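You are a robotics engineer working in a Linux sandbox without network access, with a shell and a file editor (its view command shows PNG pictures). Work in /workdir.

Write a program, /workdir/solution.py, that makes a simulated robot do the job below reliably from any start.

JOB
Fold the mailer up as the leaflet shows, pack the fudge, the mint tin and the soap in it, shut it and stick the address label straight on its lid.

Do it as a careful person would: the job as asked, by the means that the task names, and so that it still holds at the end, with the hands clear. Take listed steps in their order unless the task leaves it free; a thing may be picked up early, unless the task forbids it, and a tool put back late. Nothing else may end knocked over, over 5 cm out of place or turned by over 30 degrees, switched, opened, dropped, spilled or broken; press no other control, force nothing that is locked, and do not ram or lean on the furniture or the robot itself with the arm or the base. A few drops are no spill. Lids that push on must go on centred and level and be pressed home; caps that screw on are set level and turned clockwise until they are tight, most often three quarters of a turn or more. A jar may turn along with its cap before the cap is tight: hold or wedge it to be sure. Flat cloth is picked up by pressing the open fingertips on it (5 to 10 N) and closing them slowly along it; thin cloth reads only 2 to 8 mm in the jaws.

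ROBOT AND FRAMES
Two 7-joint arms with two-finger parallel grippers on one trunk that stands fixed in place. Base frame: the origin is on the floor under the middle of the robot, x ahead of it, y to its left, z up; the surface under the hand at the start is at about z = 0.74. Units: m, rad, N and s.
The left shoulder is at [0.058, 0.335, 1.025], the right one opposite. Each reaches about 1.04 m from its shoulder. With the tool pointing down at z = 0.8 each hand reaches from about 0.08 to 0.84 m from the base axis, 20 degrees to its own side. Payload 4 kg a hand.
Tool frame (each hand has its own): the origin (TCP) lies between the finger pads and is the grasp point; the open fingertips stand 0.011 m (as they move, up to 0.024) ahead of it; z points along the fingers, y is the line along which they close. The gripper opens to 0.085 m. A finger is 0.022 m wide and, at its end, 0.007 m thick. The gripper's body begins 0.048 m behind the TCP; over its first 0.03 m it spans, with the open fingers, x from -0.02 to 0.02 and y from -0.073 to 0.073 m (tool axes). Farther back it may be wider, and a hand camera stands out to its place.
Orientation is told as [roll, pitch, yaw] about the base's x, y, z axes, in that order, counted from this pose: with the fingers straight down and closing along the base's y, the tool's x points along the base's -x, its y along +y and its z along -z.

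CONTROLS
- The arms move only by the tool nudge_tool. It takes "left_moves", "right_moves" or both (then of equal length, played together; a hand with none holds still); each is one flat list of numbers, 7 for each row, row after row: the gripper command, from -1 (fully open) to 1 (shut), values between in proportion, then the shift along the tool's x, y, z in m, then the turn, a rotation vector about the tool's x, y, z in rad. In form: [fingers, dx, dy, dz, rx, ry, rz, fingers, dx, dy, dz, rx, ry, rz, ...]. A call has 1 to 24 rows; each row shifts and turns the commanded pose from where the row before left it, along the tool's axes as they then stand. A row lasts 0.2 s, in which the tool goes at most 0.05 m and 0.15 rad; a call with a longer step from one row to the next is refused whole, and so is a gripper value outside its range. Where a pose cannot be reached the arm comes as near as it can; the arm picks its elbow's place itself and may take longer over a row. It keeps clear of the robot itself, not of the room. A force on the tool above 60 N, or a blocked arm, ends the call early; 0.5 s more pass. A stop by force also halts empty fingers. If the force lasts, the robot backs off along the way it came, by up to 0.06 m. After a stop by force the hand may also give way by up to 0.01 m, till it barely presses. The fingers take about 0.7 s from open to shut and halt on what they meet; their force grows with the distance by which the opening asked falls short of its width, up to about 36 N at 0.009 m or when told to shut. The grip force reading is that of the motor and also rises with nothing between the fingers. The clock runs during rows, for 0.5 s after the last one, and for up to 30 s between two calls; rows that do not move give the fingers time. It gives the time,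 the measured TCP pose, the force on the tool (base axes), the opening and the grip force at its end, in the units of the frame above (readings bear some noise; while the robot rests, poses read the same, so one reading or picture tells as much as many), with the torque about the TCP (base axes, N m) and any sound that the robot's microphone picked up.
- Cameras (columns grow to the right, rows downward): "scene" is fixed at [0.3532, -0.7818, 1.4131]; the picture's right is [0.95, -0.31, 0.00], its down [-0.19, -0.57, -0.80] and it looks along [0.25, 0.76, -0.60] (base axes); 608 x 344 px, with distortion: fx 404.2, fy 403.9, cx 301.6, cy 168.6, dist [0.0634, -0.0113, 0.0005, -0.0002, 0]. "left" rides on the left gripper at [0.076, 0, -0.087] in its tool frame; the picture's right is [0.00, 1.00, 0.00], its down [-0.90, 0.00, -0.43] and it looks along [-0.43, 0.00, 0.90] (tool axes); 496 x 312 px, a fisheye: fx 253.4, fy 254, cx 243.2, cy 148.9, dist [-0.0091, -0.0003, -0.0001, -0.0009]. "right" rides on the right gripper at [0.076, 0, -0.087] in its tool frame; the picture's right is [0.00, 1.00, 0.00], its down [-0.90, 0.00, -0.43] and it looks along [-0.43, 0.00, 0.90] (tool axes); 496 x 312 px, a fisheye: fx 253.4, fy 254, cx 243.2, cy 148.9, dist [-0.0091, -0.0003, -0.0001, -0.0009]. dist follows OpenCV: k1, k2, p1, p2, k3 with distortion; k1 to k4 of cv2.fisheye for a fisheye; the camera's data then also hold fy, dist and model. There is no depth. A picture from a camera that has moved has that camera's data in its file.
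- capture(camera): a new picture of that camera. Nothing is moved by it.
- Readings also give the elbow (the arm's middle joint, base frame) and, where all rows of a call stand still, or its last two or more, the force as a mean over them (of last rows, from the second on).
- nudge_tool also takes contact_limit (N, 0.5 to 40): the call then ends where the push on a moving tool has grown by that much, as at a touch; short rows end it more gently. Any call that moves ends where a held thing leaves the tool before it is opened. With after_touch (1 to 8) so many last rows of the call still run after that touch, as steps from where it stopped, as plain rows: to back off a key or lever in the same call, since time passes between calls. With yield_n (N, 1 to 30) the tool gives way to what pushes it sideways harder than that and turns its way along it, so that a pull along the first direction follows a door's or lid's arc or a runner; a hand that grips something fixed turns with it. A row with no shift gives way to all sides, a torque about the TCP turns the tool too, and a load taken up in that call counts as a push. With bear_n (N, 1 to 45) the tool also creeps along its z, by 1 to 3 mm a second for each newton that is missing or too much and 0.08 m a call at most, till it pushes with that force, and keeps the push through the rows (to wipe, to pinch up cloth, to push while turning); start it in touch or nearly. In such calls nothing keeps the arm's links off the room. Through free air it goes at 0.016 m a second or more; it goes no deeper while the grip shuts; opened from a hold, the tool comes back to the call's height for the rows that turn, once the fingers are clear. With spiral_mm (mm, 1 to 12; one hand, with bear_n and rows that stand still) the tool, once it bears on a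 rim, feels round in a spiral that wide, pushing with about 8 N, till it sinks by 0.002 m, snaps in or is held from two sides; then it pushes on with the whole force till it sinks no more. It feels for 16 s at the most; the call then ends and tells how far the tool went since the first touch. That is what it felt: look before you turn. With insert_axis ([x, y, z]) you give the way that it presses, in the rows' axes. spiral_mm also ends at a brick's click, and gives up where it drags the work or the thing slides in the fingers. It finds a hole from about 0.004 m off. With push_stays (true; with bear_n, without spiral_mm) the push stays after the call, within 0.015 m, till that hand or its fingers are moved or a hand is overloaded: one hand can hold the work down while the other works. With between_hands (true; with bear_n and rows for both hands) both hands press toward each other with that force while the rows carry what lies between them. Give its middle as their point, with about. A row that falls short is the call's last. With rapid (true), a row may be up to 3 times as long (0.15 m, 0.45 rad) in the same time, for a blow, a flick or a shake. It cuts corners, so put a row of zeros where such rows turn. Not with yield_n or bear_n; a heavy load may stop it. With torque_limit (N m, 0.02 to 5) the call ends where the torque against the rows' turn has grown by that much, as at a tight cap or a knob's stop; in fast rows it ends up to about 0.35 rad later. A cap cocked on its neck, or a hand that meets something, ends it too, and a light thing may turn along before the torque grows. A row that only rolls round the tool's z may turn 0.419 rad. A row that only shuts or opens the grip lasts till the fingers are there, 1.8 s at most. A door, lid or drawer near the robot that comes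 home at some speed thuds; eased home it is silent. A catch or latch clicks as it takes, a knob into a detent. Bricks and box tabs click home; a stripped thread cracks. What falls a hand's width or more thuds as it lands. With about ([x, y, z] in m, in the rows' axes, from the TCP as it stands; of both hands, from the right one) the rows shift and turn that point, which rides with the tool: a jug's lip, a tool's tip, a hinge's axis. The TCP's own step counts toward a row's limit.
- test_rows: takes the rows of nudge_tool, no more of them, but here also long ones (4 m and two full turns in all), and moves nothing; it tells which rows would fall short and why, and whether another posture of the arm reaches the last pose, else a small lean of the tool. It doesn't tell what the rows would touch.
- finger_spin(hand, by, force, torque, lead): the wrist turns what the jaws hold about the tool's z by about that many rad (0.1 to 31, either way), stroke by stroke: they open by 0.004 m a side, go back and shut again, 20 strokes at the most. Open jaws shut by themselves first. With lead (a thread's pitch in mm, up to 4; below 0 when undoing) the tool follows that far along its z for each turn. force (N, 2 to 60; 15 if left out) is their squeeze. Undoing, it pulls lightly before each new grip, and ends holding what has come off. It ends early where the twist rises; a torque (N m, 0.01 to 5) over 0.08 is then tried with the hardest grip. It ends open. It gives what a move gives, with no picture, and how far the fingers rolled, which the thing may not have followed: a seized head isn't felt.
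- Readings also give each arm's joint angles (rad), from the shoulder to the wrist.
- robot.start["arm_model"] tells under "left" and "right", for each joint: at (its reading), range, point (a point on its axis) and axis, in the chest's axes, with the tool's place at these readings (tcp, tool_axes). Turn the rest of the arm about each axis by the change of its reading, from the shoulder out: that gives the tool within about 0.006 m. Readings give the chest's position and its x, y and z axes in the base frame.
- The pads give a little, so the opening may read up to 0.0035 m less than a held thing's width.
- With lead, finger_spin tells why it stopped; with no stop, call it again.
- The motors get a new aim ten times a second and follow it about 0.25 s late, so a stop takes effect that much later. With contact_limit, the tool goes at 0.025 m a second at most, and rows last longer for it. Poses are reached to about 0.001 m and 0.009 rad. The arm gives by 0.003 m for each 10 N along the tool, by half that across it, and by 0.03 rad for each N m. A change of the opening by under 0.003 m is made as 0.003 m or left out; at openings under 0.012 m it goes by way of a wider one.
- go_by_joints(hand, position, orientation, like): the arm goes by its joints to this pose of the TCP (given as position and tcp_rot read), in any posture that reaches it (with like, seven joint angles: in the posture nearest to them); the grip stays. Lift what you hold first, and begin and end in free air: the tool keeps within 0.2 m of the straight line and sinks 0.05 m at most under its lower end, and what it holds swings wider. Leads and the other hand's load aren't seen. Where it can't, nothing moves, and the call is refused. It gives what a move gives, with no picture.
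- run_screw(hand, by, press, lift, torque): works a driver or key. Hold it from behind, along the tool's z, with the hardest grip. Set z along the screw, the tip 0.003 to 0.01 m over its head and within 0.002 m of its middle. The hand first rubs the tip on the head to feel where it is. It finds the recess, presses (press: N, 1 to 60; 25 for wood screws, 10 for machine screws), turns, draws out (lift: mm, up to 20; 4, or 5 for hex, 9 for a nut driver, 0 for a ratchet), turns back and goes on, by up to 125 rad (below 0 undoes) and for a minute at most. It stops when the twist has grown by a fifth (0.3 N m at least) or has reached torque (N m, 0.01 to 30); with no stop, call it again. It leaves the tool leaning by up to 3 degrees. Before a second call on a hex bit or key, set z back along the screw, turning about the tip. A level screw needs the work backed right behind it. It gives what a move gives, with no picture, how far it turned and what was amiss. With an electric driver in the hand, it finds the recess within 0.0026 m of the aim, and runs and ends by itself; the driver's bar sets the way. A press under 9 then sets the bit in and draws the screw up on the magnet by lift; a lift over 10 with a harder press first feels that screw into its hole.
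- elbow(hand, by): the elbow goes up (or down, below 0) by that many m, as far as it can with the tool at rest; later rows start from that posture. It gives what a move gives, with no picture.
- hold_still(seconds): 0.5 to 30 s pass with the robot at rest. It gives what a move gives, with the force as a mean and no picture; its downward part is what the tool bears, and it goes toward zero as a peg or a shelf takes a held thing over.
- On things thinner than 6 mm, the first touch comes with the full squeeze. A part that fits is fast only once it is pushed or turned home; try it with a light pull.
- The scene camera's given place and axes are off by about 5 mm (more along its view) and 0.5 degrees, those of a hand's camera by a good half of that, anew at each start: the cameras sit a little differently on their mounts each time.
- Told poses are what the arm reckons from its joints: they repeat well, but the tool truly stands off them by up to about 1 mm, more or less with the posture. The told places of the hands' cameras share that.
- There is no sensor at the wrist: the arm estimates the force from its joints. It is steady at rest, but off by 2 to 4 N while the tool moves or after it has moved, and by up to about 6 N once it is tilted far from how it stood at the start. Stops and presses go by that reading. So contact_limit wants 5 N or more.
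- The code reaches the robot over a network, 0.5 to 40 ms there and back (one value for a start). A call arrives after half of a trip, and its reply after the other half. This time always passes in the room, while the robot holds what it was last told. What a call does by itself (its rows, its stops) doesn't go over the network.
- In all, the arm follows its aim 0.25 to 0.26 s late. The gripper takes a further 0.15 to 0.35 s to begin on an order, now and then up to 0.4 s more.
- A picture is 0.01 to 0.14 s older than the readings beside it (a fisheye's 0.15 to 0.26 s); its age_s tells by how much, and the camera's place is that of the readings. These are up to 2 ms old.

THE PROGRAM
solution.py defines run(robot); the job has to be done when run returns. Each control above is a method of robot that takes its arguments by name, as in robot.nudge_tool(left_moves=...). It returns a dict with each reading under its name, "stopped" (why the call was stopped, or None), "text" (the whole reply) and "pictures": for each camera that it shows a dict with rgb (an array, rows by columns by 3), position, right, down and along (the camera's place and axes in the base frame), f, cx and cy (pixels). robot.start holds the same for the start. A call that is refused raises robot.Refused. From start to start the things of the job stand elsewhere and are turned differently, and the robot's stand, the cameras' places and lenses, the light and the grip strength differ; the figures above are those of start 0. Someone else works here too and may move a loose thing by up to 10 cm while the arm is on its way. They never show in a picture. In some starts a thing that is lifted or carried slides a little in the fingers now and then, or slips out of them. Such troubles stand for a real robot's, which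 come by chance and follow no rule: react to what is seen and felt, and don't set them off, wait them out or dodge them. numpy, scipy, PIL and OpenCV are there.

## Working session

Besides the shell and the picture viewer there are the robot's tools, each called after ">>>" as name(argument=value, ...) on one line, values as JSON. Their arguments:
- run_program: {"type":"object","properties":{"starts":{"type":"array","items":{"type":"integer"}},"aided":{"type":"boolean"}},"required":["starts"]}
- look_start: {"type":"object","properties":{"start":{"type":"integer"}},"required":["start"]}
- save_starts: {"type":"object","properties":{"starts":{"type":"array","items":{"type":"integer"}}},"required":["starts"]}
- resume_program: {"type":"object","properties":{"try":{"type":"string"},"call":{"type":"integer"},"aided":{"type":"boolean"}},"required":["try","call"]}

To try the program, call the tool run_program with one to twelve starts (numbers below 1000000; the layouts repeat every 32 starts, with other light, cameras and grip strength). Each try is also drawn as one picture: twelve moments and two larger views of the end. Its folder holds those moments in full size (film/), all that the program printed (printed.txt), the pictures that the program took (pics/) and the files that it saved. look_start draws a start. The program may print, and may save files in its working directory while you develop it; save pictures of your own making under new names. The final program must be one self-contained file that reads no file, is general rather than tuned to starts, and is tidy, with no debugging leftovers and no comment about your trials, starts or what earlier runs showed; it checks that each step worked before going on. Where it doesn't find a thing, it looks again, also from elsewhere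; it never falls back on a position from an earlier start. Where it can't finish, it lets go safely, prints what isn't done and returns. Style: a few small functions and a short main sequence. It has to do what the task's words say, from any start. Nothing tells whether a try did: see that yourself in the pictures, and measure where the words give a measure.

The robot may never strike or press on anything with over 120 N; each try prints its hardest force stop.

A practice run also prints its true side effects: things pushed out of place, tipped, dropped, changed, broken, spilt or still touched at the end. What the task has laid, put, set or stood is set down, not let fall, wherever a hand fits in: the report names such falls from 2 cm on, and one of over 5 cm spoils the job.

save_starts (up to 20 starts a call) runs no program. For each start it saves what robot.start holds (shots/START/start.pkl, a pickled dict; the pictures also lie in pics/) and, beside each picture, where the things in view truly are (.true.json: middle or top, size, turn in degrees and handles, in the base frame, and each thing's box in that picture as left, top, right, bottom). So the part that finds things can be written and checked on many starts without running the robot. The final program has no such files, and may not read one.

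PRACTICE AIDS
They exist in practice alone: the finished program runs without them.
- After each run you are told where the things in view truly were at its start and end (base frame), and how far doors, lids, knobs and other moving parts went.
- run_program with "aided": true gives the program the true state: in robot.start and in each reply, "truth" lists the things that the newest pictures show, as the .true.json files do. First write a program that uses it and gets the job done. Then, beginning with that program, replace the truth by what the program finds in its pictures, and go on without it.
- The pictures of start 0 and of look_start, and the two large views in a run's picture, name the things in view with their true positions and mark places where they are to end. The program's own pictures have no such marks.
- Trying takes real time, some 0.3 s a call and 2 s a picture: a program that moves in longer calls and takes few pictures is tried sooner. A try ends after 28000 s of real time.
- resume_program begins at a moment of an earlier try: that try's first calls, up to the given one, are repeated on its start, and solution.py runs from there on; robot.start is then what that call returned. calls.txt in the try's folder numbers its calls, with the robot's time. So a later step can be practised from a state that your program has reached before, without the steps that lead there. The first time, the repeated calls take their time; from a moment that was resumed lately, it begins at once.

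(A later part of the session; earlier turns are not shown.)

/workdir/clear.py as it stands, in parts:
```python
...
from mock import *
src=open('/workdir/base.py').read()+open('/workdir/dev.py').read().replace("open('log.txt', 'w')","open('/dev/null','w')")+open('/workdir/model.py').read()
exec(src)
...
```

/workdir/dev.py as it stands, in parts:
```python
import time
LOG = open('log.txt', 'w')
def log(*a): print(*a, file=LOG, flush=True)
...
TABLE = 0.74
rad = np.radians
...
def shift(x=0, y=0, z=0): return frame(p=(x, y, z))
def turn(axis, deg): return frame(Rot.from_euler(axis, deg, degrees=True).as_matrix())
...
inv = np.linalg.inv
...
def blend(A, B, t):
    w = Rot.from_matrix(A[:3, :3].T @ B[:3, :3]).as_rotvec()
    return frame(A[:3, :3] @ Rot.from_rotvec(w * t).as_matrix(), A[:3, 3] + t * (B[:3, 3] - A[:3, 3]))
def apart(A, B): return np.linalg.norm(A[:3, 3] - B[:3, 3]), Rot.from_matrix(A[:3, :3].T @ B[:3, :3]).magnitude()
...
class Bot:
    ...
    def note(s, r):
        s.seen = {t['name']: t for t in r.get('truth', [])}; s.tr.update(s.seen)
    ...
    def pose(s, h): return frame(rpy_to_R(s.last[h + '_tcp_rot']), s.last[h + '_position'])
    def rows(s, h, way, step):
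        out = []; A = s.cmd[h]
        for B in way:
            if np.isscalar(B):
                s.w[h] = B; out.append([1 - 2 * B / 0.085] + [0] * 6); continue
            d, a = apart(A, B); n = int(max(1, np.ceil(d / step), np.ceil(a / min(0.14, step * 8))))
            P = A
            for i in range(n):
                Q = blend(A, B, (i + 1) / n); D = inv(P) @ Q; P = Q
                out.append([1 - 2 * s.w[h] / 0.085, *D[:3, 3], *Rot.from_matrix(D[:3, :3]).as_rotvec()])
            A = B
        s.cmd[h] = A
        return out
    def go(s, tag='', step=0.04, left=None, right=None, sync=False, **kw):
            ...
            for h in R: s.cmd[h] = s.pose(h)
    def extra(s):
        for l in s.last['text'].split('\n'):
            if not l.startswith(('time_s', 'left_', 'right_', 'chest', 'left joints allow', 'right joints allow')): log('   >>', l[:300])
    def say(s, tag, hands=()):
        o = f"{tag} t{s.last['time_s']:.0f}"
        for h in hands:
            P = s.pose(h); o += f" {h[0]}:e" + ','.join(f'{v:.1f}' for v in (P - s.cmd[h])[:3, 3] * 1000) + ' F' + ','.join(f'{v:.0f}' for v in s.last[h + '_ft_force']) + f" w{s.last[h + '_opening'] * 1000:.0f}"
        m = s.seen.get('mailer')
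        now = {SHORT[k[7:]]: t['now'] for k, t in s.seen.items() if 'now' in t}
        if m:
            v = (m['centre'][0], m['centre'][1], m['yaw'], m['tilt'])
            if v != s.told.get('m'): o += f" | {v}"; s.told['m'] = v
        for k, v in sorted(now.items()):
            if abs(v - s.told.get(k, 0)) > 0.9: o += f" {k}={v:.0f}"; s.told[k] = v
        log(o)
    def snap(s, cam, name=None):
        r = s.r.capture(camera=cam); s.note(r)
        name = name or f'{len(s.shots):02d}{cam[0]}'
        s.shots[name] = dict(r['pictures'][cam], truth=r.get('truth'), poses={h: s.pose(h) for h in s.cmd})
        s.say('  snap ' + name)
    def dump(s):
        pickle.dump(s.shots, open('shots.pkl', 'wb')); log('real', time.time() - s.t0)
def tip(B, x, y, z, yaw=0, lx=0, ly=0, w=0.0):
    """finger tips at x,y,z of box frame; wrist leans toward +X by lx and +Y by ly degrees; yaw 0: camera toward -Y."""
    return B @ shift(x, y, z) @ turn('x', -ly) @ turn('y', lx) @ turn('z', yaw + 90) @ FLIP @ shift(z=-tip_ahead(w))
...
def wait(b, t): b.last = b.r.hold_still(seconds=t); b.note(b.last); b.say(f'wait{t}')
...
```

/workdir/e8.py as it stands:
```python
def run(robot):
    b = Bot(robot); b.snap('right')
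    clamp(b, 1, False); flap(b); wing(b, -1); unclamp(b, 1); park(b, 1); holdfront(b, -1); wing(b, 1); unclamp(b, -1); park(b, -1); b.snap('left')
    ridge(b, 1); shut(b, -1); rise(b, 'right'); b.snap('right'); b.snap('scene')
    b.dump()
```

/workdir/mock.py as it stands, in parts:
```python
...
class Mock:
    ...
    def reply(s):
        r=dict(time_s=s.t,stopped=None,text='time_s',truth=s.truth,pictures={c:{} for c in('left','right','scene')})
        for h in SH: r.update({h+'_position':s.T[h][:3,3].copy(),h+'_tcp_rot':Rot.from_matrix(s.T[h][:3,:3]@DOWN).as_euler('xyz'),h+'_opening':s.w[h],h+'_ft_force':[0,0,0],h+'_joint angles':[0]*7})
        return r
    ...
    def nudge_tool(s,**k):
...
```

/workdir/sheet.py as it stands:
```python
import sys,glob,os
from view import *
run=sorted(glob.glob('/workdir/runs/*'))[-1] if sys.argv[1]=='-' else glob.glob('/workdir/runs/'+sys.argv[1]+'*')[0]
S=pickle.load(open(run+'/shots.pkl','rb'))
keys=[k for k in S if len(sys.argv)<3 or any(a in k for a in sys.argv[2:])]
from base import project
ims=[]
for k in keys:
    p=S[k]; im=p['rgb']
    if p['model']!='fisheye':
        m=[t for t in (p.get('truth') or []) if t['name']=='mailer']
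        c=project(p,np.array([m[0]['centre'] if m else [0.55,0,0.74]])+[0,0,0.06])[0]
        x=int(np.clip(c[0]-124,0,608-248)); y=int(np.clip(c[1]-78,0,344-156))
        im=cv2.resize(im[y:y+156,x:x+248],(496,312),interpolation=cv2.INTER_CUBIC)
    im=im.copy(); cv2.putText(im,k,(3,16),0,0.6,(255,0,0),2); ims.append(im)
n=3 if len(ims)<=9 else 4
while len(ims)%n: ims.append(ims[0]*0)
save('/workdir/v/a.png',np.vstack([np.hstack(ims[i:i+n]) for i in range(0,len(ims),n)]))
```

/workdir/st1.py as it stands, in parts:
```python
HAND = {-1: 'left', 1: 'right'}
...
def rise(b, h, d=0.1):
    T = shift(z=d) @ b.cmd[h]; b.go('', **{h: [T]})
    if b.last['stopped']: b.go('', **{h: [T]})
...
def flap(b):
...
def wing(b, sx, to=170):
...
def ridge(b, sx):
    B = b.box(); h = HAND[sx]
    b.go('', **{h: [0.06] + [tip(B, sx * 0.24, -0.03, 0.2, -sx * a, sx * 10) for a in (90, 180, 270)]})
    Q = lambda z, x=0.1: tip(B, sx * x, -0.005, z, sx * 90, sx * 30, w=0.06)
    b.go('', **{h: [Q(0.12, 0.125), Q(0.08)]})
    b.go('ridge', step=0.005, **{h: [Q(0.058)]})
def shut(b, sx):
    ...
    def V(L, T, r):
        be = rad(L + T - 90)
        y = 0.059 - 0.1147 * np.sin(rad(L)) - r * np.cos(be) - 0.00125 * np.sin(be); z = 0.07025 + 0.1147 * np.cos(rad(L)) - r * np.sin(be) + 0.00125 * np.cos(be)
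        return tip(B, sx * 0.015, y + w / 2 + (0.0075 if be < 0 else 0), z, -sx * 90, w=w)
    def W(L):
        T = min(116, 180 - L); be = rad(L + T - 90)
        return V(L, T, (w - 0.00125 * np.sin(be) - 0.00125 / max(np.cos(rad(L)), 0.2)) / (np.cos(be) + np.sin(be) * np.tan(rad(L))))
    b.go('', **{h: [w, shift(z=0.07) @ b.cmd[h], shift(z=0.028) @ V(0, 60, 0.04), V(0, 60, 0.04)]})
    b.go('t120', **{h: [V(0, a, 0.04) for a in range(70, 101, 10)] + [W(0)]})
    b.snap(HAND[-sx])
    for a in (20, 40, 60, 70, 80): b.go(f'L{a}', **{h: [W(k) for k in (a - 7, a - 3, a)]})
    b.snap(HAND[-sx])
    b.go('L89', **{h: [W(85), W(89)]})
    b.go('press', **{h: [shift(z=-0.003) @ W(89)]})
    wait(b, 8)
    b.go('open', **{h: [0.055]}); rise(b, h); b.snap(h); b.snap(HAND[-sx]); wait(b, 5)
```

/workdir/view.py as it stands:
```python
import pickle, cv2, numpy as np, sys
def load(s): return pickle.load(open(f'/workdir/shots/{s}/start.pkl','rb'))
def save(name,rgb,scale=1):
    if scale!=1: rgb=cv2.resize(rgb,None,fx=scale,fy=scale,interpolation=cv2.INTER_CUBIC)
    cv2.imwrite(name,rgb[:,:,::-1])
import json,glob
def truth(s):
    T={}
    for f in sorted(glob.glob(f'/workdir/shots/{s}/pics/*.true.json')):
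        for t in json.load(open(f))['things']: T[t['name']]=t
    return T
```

```bash
cd /workdir && ./lg; python3 sheet.py -
```

```text
  snap 00r t408 | (0.523, 0.008, -94.0, 0) Li=89 Lo=90 Lt=91 Lw=-1 Ri=91 Ro=90 Rt=89
clamp t414 r:e-1.1,-1.2,1.2 F-2,-0,3 w10 | (0.522, 0.007, -94.0, 0) B=91 F=90 Ri=92
pressed t415 r:e-1.2,-1.0,5.1 F-2,-1,9 w10
grip t422 l:e0.2,1.2,-0.7 F-0,3,-2 w3 Lid=-1
f40 t424 l:e-0.7,1.2,-0.6 F-1,2,0 w3 | (0.523, 0.008, -94.0, 0) B=90 Lid=2 T=38
   >> left hand out of reach, approached as far as the arm can: row 10 (row 10: joint 2, 7 at its end (1 is at the shoulder); short by 0.006 m and 0.122 rad)
f120 t427 l:e-3.4,0.2,5.4 F-1,-1,-0 w3 | (0.523, 0.009, -94.0, 1) T=110
wait8 t435 | (0.523, 0.01, -94.0, 1)
back t437 l:e-0.6,0.2,2.3 F0,1,-3 w3 T=71
open t438 l:e-0.5,0.2,3.4 F2,1,-1 w40 | (0.522, 0.009, -94.0, 0) T=65
out t442 l:e-0.9,-0.8,5.4 F-0,-0,-0 w40 | (0.522, 0.008, -94.0, 0)
  snap 01l t445
w30 t451 l:e-1.3,1.8,2.5 F3,4,-3 w0 | (0.52, 0.008, -93.0, 1) B=91 Lw=16
w60 t452 l:e-1.2,1.4,3.4 F2,3,-2 w0 Lw=46
w90 t453 l:e-1.6,1.6,3.1 F2,3,-1 w0 | (0.52, 0.007, -93.0, 1) Lw=82
w150 t455 l:e-1.3,1.3,1.6 F-2,3,-1 w0 | (0.523, 0.007, -94.0, 0) Lid=-3 Lw=156
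wait8 t464 | (0.524, 0.007, -95.0, 0) Lw=154
rel t467 l:e-1.4,0.4,4.4 F0,1,-1 w0 | (0.523, 0.007, -94.0, 0) B=89 Lid=-1 Lw=90
  snap 02l t469
clamp t480 l:e-2.1,2.0,3.2 F-0,-0,-1 w3 | (0.521, 0.009, -94.0, 0) Rt=87
pressed t481 l:e-2.0,1.9,7.1 F-2,1,8 w3
w30 t486 r:e-0.2,-1.3,0.3 F5,-2,-1 w0 | (0.52, 0.008, -95.0, 0) Rw=30
w60 t487 r:e-0.7,-0.7,0.1 F2,-2,-1 w0 Rw=61
w90 t488 r:e-1.0,-1.1,0.2 F1,-4,0 w0 | (0.521, 0.008, -94.0, 0) Lid=-0 Rw=88
w150 t491 r:e-1.0,-1.0,0.4 F-2,-3,-0 w0 | (0.523, 0.009, -93.0, 0) Lid=-3 Rw=154
wait8 t499
rel t501 r:e-0.9,-1.2,0.5 F1,-0,-1 w0 | (0.522, 0.009, -93.0, 0) Lid=-1 Lw=89 Rw=91
  snap 03r t504
  snap 04l t510 | (0.526, 0.012, -96.0, 0) Lw=87
ridge t523 r:e-0.1,-0.2,10.6 F-2,-1,20 w62
t120 t529 l:e-1.2,-0.8,2.8 F-1,-1,5 w45 Lid=7 T=111
  snap 05r t529
L20 t530 l:e-0.4,-0.3,3.6 F2,-1,6 w47 B=91 Lid=16
L40 t532 l:e-2.2,-0.5,4.1 F-2,-2,4 w45 Lid=36
L60 t533 l:e-2.4,-0.5,5.5 F-4,1,7 w47 Lid=54 Lw=88 T=106
L70 t535 l:e1.1,-1.0,11.2 F1,1,15 w48 F=88 Lid=58 T=101
L80 t536 l:e4.5,-1.1,21.3 F3,1,30 w49 F=86 Lfe=90 T=98
  snap 06r t536 Rfe=90
L89 t538 l:e7.1,-1.6,30.9 F3,6,46 w52 F=84 Lid=62 T=93
press t539 l:e7.4,-1.6,33.7 F2,6,51 w52
wait8 t547 Lid=64 T=90
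open t548 l:e-1.3,-0.1,4.2 F-1,1,4 w56 F=90 Lid=86 T=53
  snap 07l t550 Lid=46 T=55
  snap 08r t550
wait5 t556
   >> stopped in row 3 (right hand): the held thing left the tool; the commanded pose is now the measured one
  snap 09r t558
  snap 10s t558
real 236.43887519836426
```

View /workdir/v/a.png

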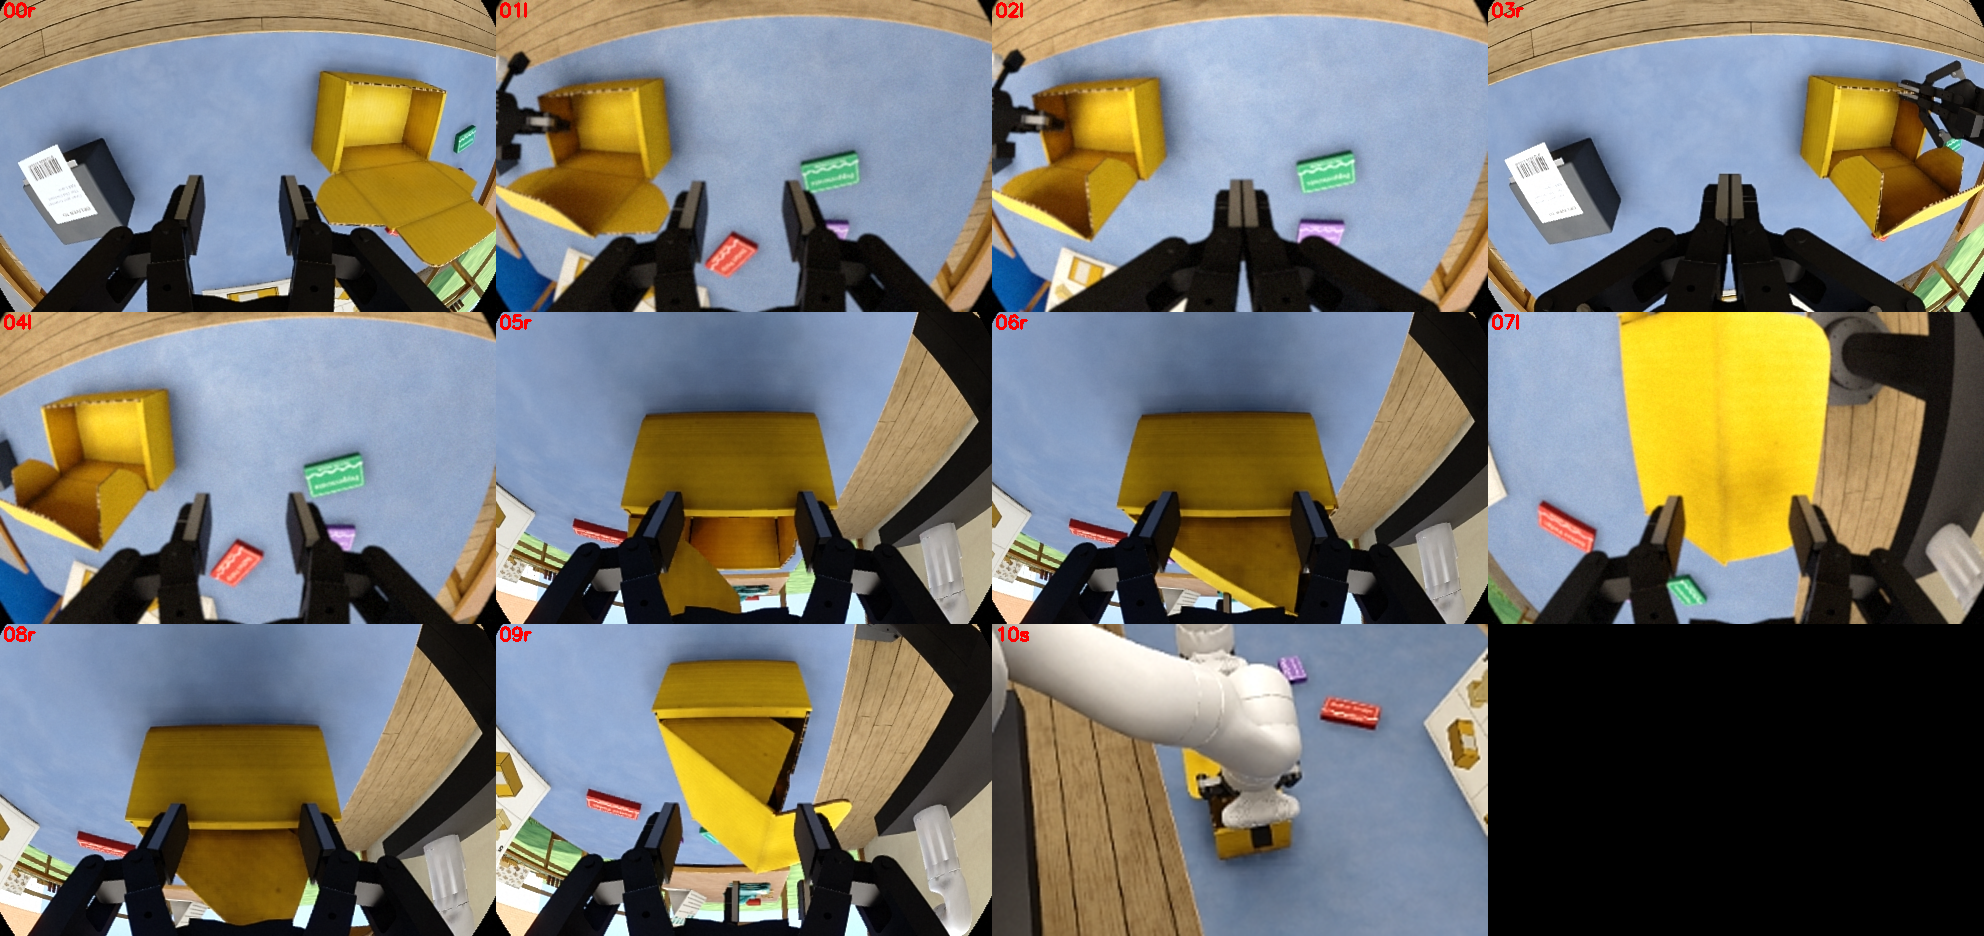

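```bash
cd /workdir && python3 - <<'E'
s=open('/workdir/st1.py').read()
i=s.index("    def W(L):")
s=s[:i]+'''    def W(L):
        if L > 45:
            H = B @ shift(0, 0.059, 0.07025); return H @ turn('x', L - 45) @ inv(H) @ W(45)
        T = 128; be = rad(L + T - 90)
        return V(L, T, (w - 0.00125 * np.sin(be) - 0.00125 / max(np.cos(rad(L)), 0.2)) / (np.cos(be) + np.sin(be) * np.tan(rad(L))))
    def P(L, r=0.063, dz=0):
        return tip(B, sx * 0.015, 0.059 - r * np.sin(rad(L)), 0.0715 + r * np.cos(rad(L)) + dz, -sx * 90, 0, np.interp(L, [68, 90], [-23, -5]), w=0.075) @ shift(y=sx * 0.0375)
    b.go('', **{h: [w, shift(z=0.07) @ b.cmd[h], shift(z=0.028) @ V(0, 60, 0.04), V(0, 60, 0.04)]})
    b.go('t120', **{h: [V(0, a, 0.04) for a in range(70, 101, 10)] + [W(10)]})
    for a in (20, 40, 50, 60, 70): b.go(f'L{a}', **{h: [W(k) for k in (a - 7, a - 3, a)]})
    b.snap(HAND[-sx]); log(apart(b.cmd[h], P(70)))
    b.go('open', **{h: [0.075, P(70)]})
    for a in (80, 85, 90): b.go(f'L{a}', **{h: [P(a)]})
    b.go('press', **{h: [P(90, dz=-0.004)]})
    b.go('press', **{h: [P(90, dz=-0.008)]})
    wait(b, 8)
    rise(b, h); b.snap(h); b.snap(HAND[-sx]); wait(b, 5)
'''
open('/workdir/st1.py','w').write(s)
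s=open('/workdir/dev.py').read()
s=s.replace('''f" w{s.last[h + '_opening'] * 1000:.0f}"''','''f" w{s.last[h + '_opening'] * 1000:.0f}" + (f" elb{np.round(s.last[h + '_elbow'], 2)}" if s.last.get(h + '_elbow', [2] * 3)[2] < 1.0 else '')''')
open('/workdir/dev.py','w').write(s)
open('/workdir/e8.py','w').write('''def run(robot):
    b = Bot(robot); b.snap('left'); log(b.last['left_joint angles'], b.last['left_elbow'], b.last['right_joint angles'], b.last['right_elbow'])
    shut(b, -1); rise(b, 'right'); b.snap('right'); b.snap('scene')
    b.dump()
''')
E
./mk st1.py e8.py; python3 mock.py 0.523 0.008 -94; grep " 52[2-4]\." runs/043_start15/calls.txt; python3 -c "
from view import *
import json
m=load(15)['arm_model']
print(json.dumps(m['left']))"
```

```text
261 523.4 s nudge_tool
{"at": [-0.44977, 0.77981, -1.24529, 1.42942, 0.73827, 1.45107, 2.35061], "range": [[-3.05433, 3.05433], [-2.19911, 2.19911], [-3.05433, 3.05433], [0.03491, 2.53073], [-3.05433, 3.05433], [-2.04204, 2.04204], [-3.05433, 3.05433]], "point": [[0.06, 0.33, -0.1284], [0.0577, 0.3348, 0.0], [0.1881, 0.4049, 0.1496], [0.3183, 0.4655, 0.3034], [0.4612, 0.3151, 0.2822], [0.5352, 0.2404, 0.2692], [0.535, 0.241, 0.1017]], "axis": [[0.0, 0.0, -1.0], [-0.4348, 0.9005, 0.0], [0.6332, 0.3057, 0.7111], [0.4677, 0.581, -0.6662], [0.6998, -0.7038, -0.1225], [0.7093, 0.7049, 0.0023], [-0.0005, 0.0039, -1.0]], "slides": [false, false, false, false, false, false, false], "tcp": [0.5349, 0.2415, -0.0403], "tool_axes": [[-1.0, -0.0026, 0.0005], [-0.0026, 1.0, 0.0039], [-0.0005, 0.0039, -1.0]]}Traceback (most recent call last):
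  File "/workdir/mock.py", line 73, in <module>
    g={}; exec(compile(open('solution.py').read(),'solution.py','exec'),g); m=Mock(*map(float,sys.argv[1:4])); g['run'](m); print('time',m.t)
                                                                                                               ~~~~~~~~^^^
  File "solution.py", line 356, in run
    b = Bot(robot); b.snap('left'); log(b.last['left_joint angles'], b.last['left_elbow'], b.last['right_joint angles'], b.last['right_elbow'])
                                                                     ~~~~~~^^^^^^^^^^^^^^
KeyError: 'left_elbow'
```

```bash
cd /workdir && sed -i 's/shift(y=sx \* 0.0375)/shift(y=-sx * 0.0375)/' st1.py; sed -i "s/h+'_joint angles':\[0\]\*7/h+'_joint angles':[0]*7,h+'_elbow':[2]*3/" mock.py; ./mk st1.py e8.py; python3 mock.py 0.523 0.008 -94; grep "(np" log.txt
```

```text
time 30.29999999999999
(np.float64(0.01632280217570846), 0.0634665182543392)
```

>>> resume_program(try="043_start15", call=261, aided=true)

```text
start 15: the program ran to its end; ended at 562 s after 23 calls; force stops 0; side effects: none; picture: runs/044_start15/film.png
truly, at the start (base frame, m): mailer middle [0.496, 0.001, 0.741], turned -93.0 degrees; fudge middle [0.788, 0.176, 0.748], turned -34.0 degrees; mailer inside top [0.5, 0.0, 0.743], turned -93.0 degrees; mint tin middle [0.607, 0.335, 0.748], turned -76.0 degrees; soap middle [0.72, 0.339, 0.748], turned -93.0 degrees; address label middle [0.537, -0.445, 0.816], turned -80.0 degrees; mailer left inner wall middle [0.507, 0.209, 0.741], turned to 0.0 degrees (shut 90.0, open 0.0); mailer left wall top middle [0.505, 0.171, 0.741], turned to 0.0 degrees (shut 90.0, open 0.0); mailer left outer wall middle [0.503, 0.133, 0.741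], turned to -0.0 degrees (shut 90.0, open 0.0); mailer left back ear middle [0.594, 0.117, 0.741], turned to 0.0 degrees (shut 90.0, open 0.0); mailer left front ear middle [0.41, 0.126, 0.741], turned to -0.0 degrees (shut 90.0, open 0.0); mailer right front ear middle [0.398, -0.116, 0.741], turned to -0.0 degrees (shut 90.0, open 0.0); mailer right outer wall middle [0.49, -0.132, 0.741], turned to -0.0 degrees (shut 90.0, open 0.0); mailer right wall top middle [0.488, -0.17, 0.741], turned to 0.0 degrees (shut 90.0, open 0.0); mailer right inner wall middle [0.486, -0.207, 0.741], turned to 0.0 degrees (shut 90.0, open 0.0); mailer left lid wing middle [0.687, 0.104, 0.741], turned to 0.0 degrees (shut 90.0, open 0.0)
truly, at the end (base frame, m): mailer middle [0.522, 0.015, 0.741], turned -95.0 degrees; fudge middle [0.788, 0.176, 0.748], turned -34.0 degrees; mint tin middle [0.607, 0.335, 0.748], turned -76.0 degrees; soap middle [0.72, 0.339, 0.748], turned -93.0 degrees; address label middle [0.537, -0.445, 0.816], turned -80.0 degrees; mailer tuck flap middle [0.459, 0.021, 0.862], turned to 62.8 degrees (shut 90.0, open 0.0); mailer lid middle [0.533, 0.014, 0.844], turned to 53.8 degrees (shut 90.0, open 0.0); mailer right lid wing middle [0.51, -0.071, 0.823], turned to 90.7 degrees (shut 90.0, open 0.0); mailer right wall top middle [0.513, -0.079, 0.811], turned to 86.7 degrees (shut 90.0, open 0.0); mailer front wall middle [0.464, 0.021, 0.776], turned to 91.0 degrees (shut 90.0, open 0.0); mailer right outer wall middle [0.513, -0.083, 0.776], turned to 89.6 degrees (shut 90.0, open 0.0); mailer right inner wall middle [0.514, -0.076, 0.777], turned to 92.7 degrees (shut 90.0, open 0.0); mailer back wall middle [0.58, 0.01, 0.776], turned to 91.1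 degrees (shut 90.0, open 0.0); label feeder middle [0.57, -0.439, 0.777], turned -80.0 degrees
truly, parts that move: mailer left inner wall turns from 90 (shut) to 0 (open) degrees: 0 at the start, 0 to 89 on the way, 89 at the end; mailer left wall top turns from 90 (shut) to 0 (open) degrees: 0 at the start, 0 to 90.6 on the way, 90.4 at the end; mailer left outer wall turns from 90 (shut) to 0 (open) degrees: -0 at the start, -0 to 89.6 on the way, 89.6 at the end; mailer left back ear turns from 90 (shut) to 0 (open) degrees: 0 at the start, 0 to 0 on the way, 0 at the end; mailer left front ear turns from 90 (shut) to 0 (open) degrees: -0 at the start, -0 to -0 on the way, -0 at the end; mailer right front ear turns from 90 (shut) to 0 (open) degrees: -0 at the start, -0 to -0 on the way, -0 at the end; mailer right outer wall turns from 90 (shut) to 0 (open) degrees: -0 at the start, -0 to 90.3 on the way, 89.6 at the end; mailer right wall top turns from 90 (shut) to 0 (open) degrees: 0 at the start, 0 to 88.6 on the way, 86.7 at the end
```

```bash
cd /workdir && ./lg; python3 sheet.py -
```

```text
  snap 00l t523 | (0.526, 0.012, -96.0, 0) B=89 F=90 Lid=-1 Lt=90 Lw=87 Ri=93 Ro=90 Rt=87 Rw=91 T=65
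[-0.641, 0.862, -1.381, 1.517, 0.71, 1.374, 2.492] [0.307, 0.527, 1.3041] [-0.11, 0.735, -0.419, 1.848, -0.508, 0.504, -1.424] [0.3381, -0.3669, 1.339]
t120 t530 l:e-0.4,0.3,0.2 F-0,0,3 w46 B=91 Lid=8 T=127
L20 t532 l:e1.5,0.4,1.7 F3,-2,5 w44 Lid=16 T=129
L40 t533 l:e1.6,0.5,2.9 F1,-2,6 w46 Lid=33 T=127
   >> stopped in row 3 (left hand): the held thing left the tool; the commanded pose is now the measured one
L50 t535 l:e1.9,0.9,4.3 F-1,-0,3 w43 Lid=44 Lw=88 T=129
L60 t537 l:e0.1,0.3,0.1 F-1,-0,4 w45 | (0.526, 0.013, -96.0, 0) Li=89 Lid=57 T=128
   >> stopped in row 3 (left hand): the held thing left the tool; the commanded pose is now the measured one
L70 t539 l:e0.3,-0.4,1.6 F-2,-0,3 w46 | (0.528, 0.013, -96.0, 0) Lid=67 T=124
  snap 01r t539
(np.float64(0.017571573858977837), 0.07415914151942896)
open t541 l:e0.7,-0.4,0.5 F2,0,3 w75 | (0.527, 0.014, -96.0, 0) Lid=68 T=86
L80 t542 l:e0.5,-0.1,0.9 F1,-2,3 w74 | (0.526, 0.014, -96.0, 0) Lid=78 T=77
L85 t542 l:e0.1,-0.3,1.3 F-1,1,4 w75 | (0.525, 0.014, -96.0, 0) Lid=82 T=73
L90 t543 l:e1.0,-0.2,3.4 F0,0,6 w76 Lid=84 T=65
press t544 l:e3.1,-0.8,4.7 F1,1,11 w77 Lid=86 T=61
press t545 l:e5.1,-0.7,6.4 F3,-0,12 w79 T=60
wait8 t554 T=56
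  snap 02l t555 | (0.522, 0.015, -95.0, 0) Lid=54 T=63
  snap 03r t555
wait5 t560
  snap 04r t562
  snap 05s t562
real 48.818349838256836
```

View /workdir/v/a.png

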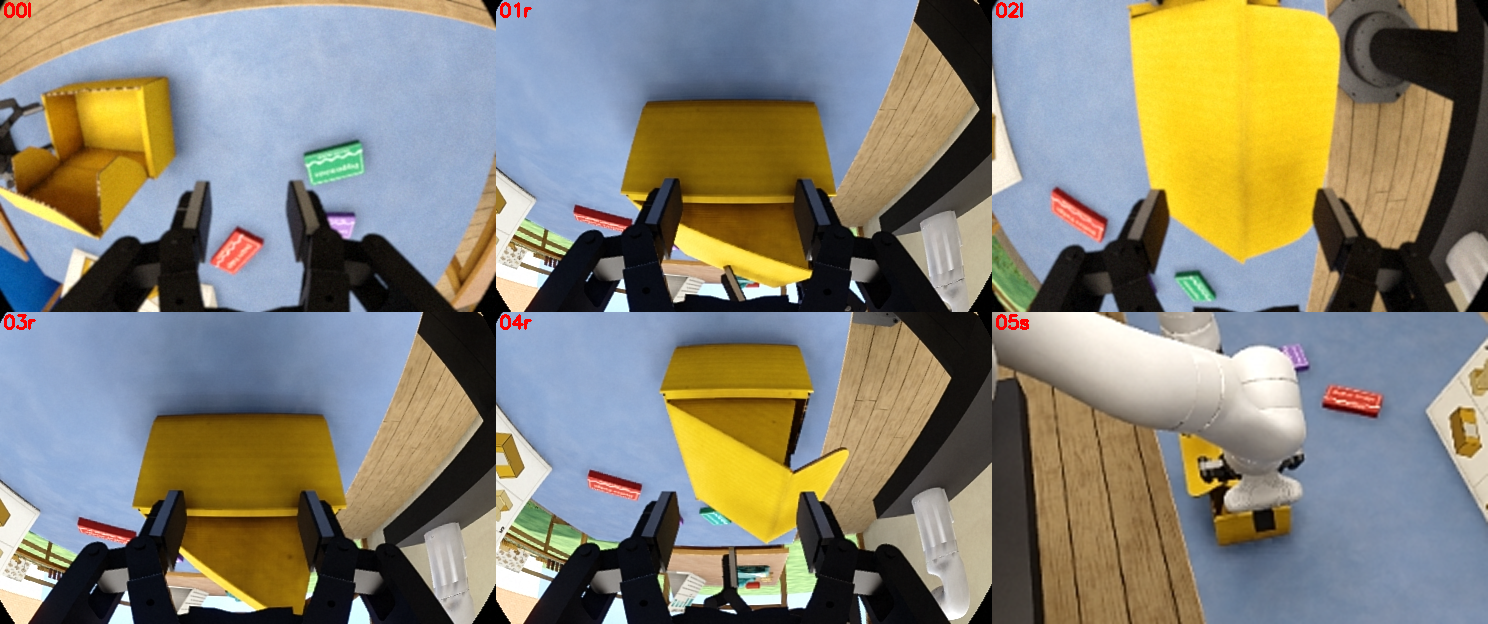

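```bash
cd /workdir && python3 - <<'E'
s=open('/workdir/st1.py').read()
i=s.index("    def P(L, r=0.063"); j=s.index("    b.go('', **{h: [w, shift(z=0.07)")
s=s[:i]+'''    def P(L, dz=0):
        r = np.interp(L, [70, 90], [0.06, 0.074])
        return tip(B, sx * 0.015, 0.059 - r * np.sin(rad(L)), 0.0715 + r * np.cos(rad(L)) + dz, -sx * 90, 0, np.interp(L, [70, 90], [-20, 3]), w=w) @ shift(y=-sx * w / 2)
'''+s[j:]
s=s.replace("    b.go('open', **{h: [0.075, P(70)]})\n","").replace("for a in (80, 85, 90): b.go(f'L{a}', **{h: [P(a)]})","for a in (75, 80, 85, 90): b.go(f'L{a}', **{h: [P(a)]})")
open('/workdir/st1.py','w').write(s)
s=open('/workdir/dev.py').read()
i=s.index("    def rows(s"); j=s.index("    def extra(s)")
s=s[:i]+'''    def path(s, h, way, step):
        out = []; A = s.cmd[h]; w = s.w[h]
        for B in way:
            if np.isscalar(B):
                w = B; out.append((w, A)); continue
            d, a = apart(A, B); n = int(max(1, np.ceil(d / step), np.ceil(a / min(0.14, step * 8))))
            out += [(w, blend(A, B, (i + 1) / n)) for i in range(n)]; A = B
        return out
    def go(s, tag='', step=0.04, left=None, right=None, **kw):
        todo = {h: s.path(h, w, step) for h, w in (('left', left), ('right', right)) if w is not None}; hands = list(todo)
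        while any(todo.values()):
            n = min(24, max(map(len, todo.values()))); rows = {}; was = dict(s.cmd)
            for h in todo:
                rows[h + '_moves'] = R = []
                for i in range(n):
                    s.w[h], Q = todo[h][i] if i < len(todo[h]) else (s.w[h], s.cmd[h])
                    D = inv(s.cmd[h]) @ Q; s.cmd[h] = Q
                    R += map(float, [1 - 2 * s.w[h] / 0.085, *D[:3, 3], *Rot.from_matrix(D[:3, :3]).as_rotvec()])
            s.last = s.r.nudge_tool(**rows, **kw); s.extra()
            why = s.last['stopped'] or ''
            if why or 'out of reach' in s.last['text']:
                for h in todo: s.cmd[h] = s.pose(h)
                if 'left the tool' not in why: break
                k = int(re.search(r'in row (\\d+)', s.last['text'])[1]) - 1
                for h in todo:
                    rest = todo[h][k:] or todo[h][-1:]
                    todo[h] = [(rest[0][0], Q) for _, Q in s.path(h, [rest[0][1]], step)] + rest[1:] if rest else []
            else: todo = {h: t[n:] for h, t in todo.items()}
        s.note(s.last)
        if tag: s.say(tag, hands)
'''+s[j:]
s=s.replace("import time\n","import time, re\n")
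open('/workdir/dev.py','w').write(s)
E
./mk st1.py e8.py; python3 mock.py 0.523 0.008 -94
```

```text
time 30.099999999999987
```

>>> resume_program(try="043_start15", call=261, aided=true)

```text
start 15: the program ran to its end; ended at 564 s after 25 calls; force stops 0; side effects: none; picture: runs/045_start15/film.png
truly, at the start (base frame, m): mailer middle [0.496, 0.001, 0.741], turned -93.0 degrees; fudge middle [0.788, 0.176, 0.748], turned -34.0 degrees; mailer inside top [0.5, 0.0, 0.743], turned -93.0 degrees; mint tin middle [0.607, 0.335, 0.748], turned -76.0 degrees; soap middle [0.72, 0.339, 0.748], turned -93.0 degrees; address label middle [0.537, -0.445, 0.816], turned -80.0 degrees; mailer left inner wall middle [0.507, 0.209, 0.741], turned to 0.0 degrees (shut 90.0, open 0.0); mailer left wall top middle [0.505, 0.171, 0.741], turned to 0.0 degrees (shut 90.0, open 0.0); mailer left outer wall middle [0.503, 0.133, 0.741], turned to -0.0 degrees (shut 90.0, open 0.0); mailer left back ear middle [0.594, 0.117, 0.741], turned to 0.0 degrees (shut 90.0, open 0.0); mailer left front ear middle [0.41, 0.126, 0.741], turned to -0.0 degrees (shut 90.0, open 0.0); mailer right front ear middle [0.398, -0.116, 0.741], turned to -0.0 degrees (shut 90.0, open 0.0); mailer right outer wall middle [0.49, -0.132, 0.741], turned to -0.0 degrees (shut 90.0, open 0.0); mailer right wall top middle [0.488, -0.17, 0.741], turned to 0.0 degrees (shut 90.0, open 0.0); mailer right inner wall middle [0.486, -0.207, 0.741], turned to 0.0 degrees (shut 90.0, open 0.0); mailer left lid wing middle [0.687, 0.104, 0.741], turned to 0.0 degrees (shut 90.0, open 0.0)
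truly, at the end (base frame, m): fudge middle [0.788, 0.176, 0.748], turned -34.0 degrees; mint tin middle [0.607, 0.335, 0.748], turned -76.0 degrees; soap middle [0.72, 0.339, 0.748], turned -93.0 degrees; address label middle [0.537, -0.445, 0.816], turned -80.0 degrees; mailer right wall top middle [0.511, -0.08, 0.811], turned to 86.7 degrees (shut 90.0, open 0.0); mailer lid middle [0.52, 0.015, 0.808], turned to 91.2 degrees (shut 90.0, open 0.0); mailer left wall top middle [0.528, 0.11, 0.811], turned to 90.3 degrees (shut 90.0, open 0.0); mailer right lid wing middle [0.513, -0.071, 0.782], turned to 90.7 degrees (shut 90.0, open 0.0); mailer right outer wall middle [0.511, -0.083, 0.776], turned to 89.6 degrees (shut 90.0, open 0.0); mailer right inner wall middle [0.511, -0.076, 0.777], turned to 92.7 degrees (shut 90.0, open 0.0); mailer front wall middle [0.46, 0.02, 0.776], turned to 89.3 degrees (shut 90.0, open 0.0); mailer tuck flap middle [0.463, 0.02, 0.775], turned to 88.4 degrees (shut 90.0, open 0.0); mailer left inner wall middle [0.527, 0.106, 0.777], turned to 89.1 degrees (shut 90.0, open 0.0); mailer back wall middle [0.577, 0.01, 0.776], turned to 91.1 degrees (shut 90.0, open 0.0); mailer left outer wall middle [0.528, 0.113, 0.776], turned to 89.6 degrees (shut 90.0, open 0.0); label feeder middle [0.57, -0.439, 0.777], turned -80.0 degrees
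truly, parts that move: mailer left inner wall turns from 90 (shut) to 0 (open) degrees: 0 at the start, 0 to 89.1 on the way, 89.1 at the end; mailer left wall top turns from 90 (shut) to 0 (open) degrees: 0 at the start, 0 to 90.5 on the way, 90.3 at the end; mailer left outer wall turns from 90 (shut) to 0 (open) degrees: -0 at the start, -0 to 89.6 on the way, 89.6 at the end; mailer left back ear turns from 90 (shut) to 0 (open) degrees: 0 at the start, 0 to 0 on the way, 0 at the end; mailer left front ear turns from 90 (shut) to 0 (open) degrees: -0 at the start, -0 to -0 on the way, -0 at the end; mailer right front ear turns from 90 (shut) to 0 (open) degrees: -0 at the start, -0 to -0 on the way, -0 at the end; mailer right outer wall turns from 90 (shut) to 0 (open) degrees: -0 at the start, -0 to 90.3 on the way, 89.6 at the end; mailer right wall top turns from 90 (shut) to 0 (open) degrees: 0 at the start, 0 to 86.8 on the way, 86.7 at the end
```

```bash
cd /workdir && ./lg; python3 sheet.py -
```

```text
  snap 00l t523 | (0.526, 0.012, -96.0, 0) B=89 F=90 Lid=-1 Lt=90 Lw=87 Ri=93 Ro=90 Rt=87 Rw=91 T=65
[-0.641, 0.862, -1.381, 1.517, 0.71, 1.374, 2.492] [0.307, 0.527, 1.3041] [-0.11, 0.735, -0.419, 1.848, -0.508, 0.504, -1.424] [0.3381, -0.3669, 1.339]
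t120 t530 l:e-0.4,0.4,0.0 F-0,0,3 w46 B=91 Lid=8 T=127
L20 t532 l:e1.3,0.2,2.0 F3,-2,5 w44 Lid=16 T=129
L40 t533 l:e1.5,0.7,2.8 F1,-2,6 w46 Lid=33 T=127
   >> stopped in row 3 (left hand): the held thing left the tool; the commanded pose is now the measured one
L50 t536 l:e1.5,0.6,1.3 F1,1,5 w38 | (0.525, 0.012, -96.0, 0) Lid=47 Lw=88 T=138
L60 t538 l:e0.7,-0.7,0.0 F-0,-0,4 w44 | (0.524, 0.013, -96.0, 0) Lid=56 T=132
L70 t539 l:e0.1,-0.4,-1.2 F2,-0,4 w44 | (0.524, 0.014, -96.0, 0) Li=89 Lid=69
  snap 01r t539
(np.float64(0.002581063995786687), 0.08726646259971653)
L75 t541 l:e-0.3,-0.2,1.2 F-1,0,7 w48 | (0.522, 0.015, -95.0, 0) T=125
L80 t542 l:e2.4,-0.5,4.9 F1,1,10 w50 T=121
L85 t543 l:e4.4,-0.4,8.9 F1,3,16 w52 Lid=70 T=116
L90 t544 l:e3.6,-0.7,8.2 F-1,3,17 w54 Lid=78 T=104
press t545 l:e2.6,-0.6,9.0 F-2,2,18 w55 Lid=80
   >> stopped in row 1 (left hand): the held thing left the tool; the commanded pose is now the measured one
press t547 l:e2.8,-1.5,5.1 F1,-0,10 w45 | (0.52, 0.014, -95.0, 0) F=89 Lid=91 Lw=89 T=88
wait8 t556
  snap 02l t557 | (0.519, 0.015, -95.0, 0)
  snap 03r t557
wait5 t562
  snap 04r t564
  snap 05s t564 Lo=90
real 53.629114389419556
```

View /workdir/runs/045_start15/film.png

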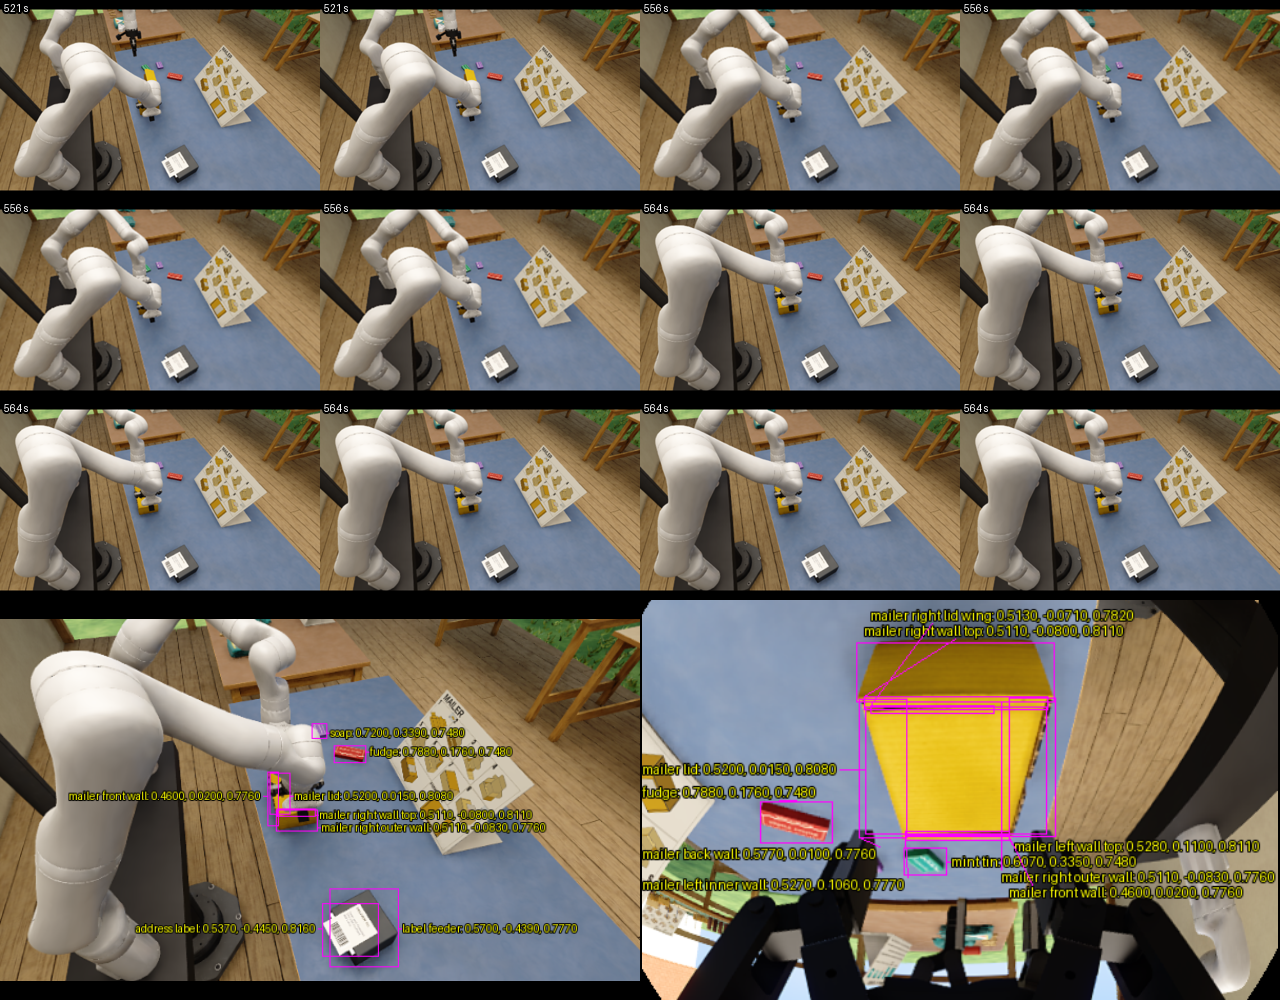

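```bash
cd /workdir && python3 -c "
import pickle
S=pickle.load(open('runs/045_start15/shots.pkl','rb'))
seen=set()
for k,p in S.items():
    for t in p['truth']:
        if t['name'] not in seen and ('label' in t['name'] or 'lid' in t['name'] or 'flap' in t['name']) and k>='04': seen.add(t['name']); print(t)
print(sorted({t['name'] for p in S.values() for t in p['truth']}))
"
```

```text
{'name': 'address label', 'centre': [0.537, -0.445, 0.816], 'size': [0.076, 0.1, 0.0], 'yaw': -80.0, 'tilt': 0, 'foot_top_z': [0.815, 0.816]}
{'name': 'mailer lid', 'centre': [0.52, 0.015, 0.808], 'moves': 'turns', 'axis': [-0.09, -1.0, 0.0], 'pivot': [0.577, 0.01, 0.81], 'now': 91.2, 'shut_open': [90.0, 0.0]}
{'name': 'mailer right lid wing', 'centre': [0.513, -0.071, 0.782], 'handles': [[0.502, -0.07, 0.756]], 'moves': 'turns', 'axis': [1.0, -0.09, 0.04], 'pivot': [0.514, -0.072, 0.808], 'now': 90.7, 'shut_open': [90.0, 0.0]}
{'name': 'mailer tuck flap', 'centre': [0.463, 0.02, 0.775], 'handles': [[0.463, 0.02, 0.752]], 'moves': 'turns', 'axis': [-0.09, -1.0, 0.0], 'pivot': [0.463, 0.02, 0.806], 'now': 88.4, 'shut_open': [90.0, 0.0]}
{'name': 'mailer left lid wing', 'centre': [0.528, 0.102, 0.782], 'handles': [[0.518, 0.103, 0.756]], 'moves': 'turns', 'axis': [-1.0, 0.09, -0.04], 'pivot': [0.529, 0.102, 0.808], 'now': 89.2, 'shut_open': [90.0, 0.0]}
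{'name': 'label feeder', 'centre': [0.57, -0.439, 0.777], 'size': [0.12, 0.118, 0.075], 'yaw': -80.0, 'tilt': 0, 'foot_top_z': [0.74, 0.815]}
['address label', 'fudge', 'label feeder', 'mailer', 'mailer back wall', 'mailer front wall', 'mailer inside', 'mailer left inner wall', 'mailer left lid wing', 'mailer left outer wall', 'mailer left wall top', 'mailer lid', 'mailer right inner wall', 'mailer right lid wing', 'mailer right outer wall', 'mailer right wall top', 'mailer tuck flap', 'mint tin', 'soap']
```

```bash
cd /workdir
cat > e8.py <<'E'
def run(robot):
    b = Bot(robot); b.snap('scene')
    B = shift(0.519, 0.015, TABLE) @ turn('z', -95)
    t = b.tr['address label']; L = shift(*t['centre'][:2], TABLE) @ turn('z', t['yaw'])
    b.go('', left=[tip(B, -0.24, -0.03, 0.2, 0, -10)], right=[tip(B, 0.24, -0.03, 0.2, -a, 10) for a in (270, 180, 90, 0)])
    b.go('', right=[0.085, tip(L, 0, 0.0, 0.13)]); wait(b, 0.5); b.snap('right')
    b.go('', right=[tip(L, 0, -0.07, 0.1, 0, 0, -20)]); wait(b, 0.5); b.snap('right')
    b.go('', right=[tip(L, 0.1, -0.05, 0.13, -90, 30), tip(L, 0.11, -0.07, 0.06, -90, 60)]); wait(b, 0.5); b.snap('right')
    b.go('', right=[tip(L, 0.1, -0.05, 0.15, -90, 30), tip(L, 0.1, -0.05, 0.15, -180, 0), tip(L, 0.05, -0.05, 0.13, -270, 0), tip(L, 0.04, -0.05, 0.11, -270, 50)]); wait(b, 0.5); b.snap('right')
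    b.go('', right=[tip(L, 0.05, -0.05, 0.15, -a, 0) for a in (270, 180, 90, 0)])
    b.dump()
E
./mk st1.py e8.py; tail -1 runs/045_start15/calls.txt
```

```text
286 563.7 s capture
```

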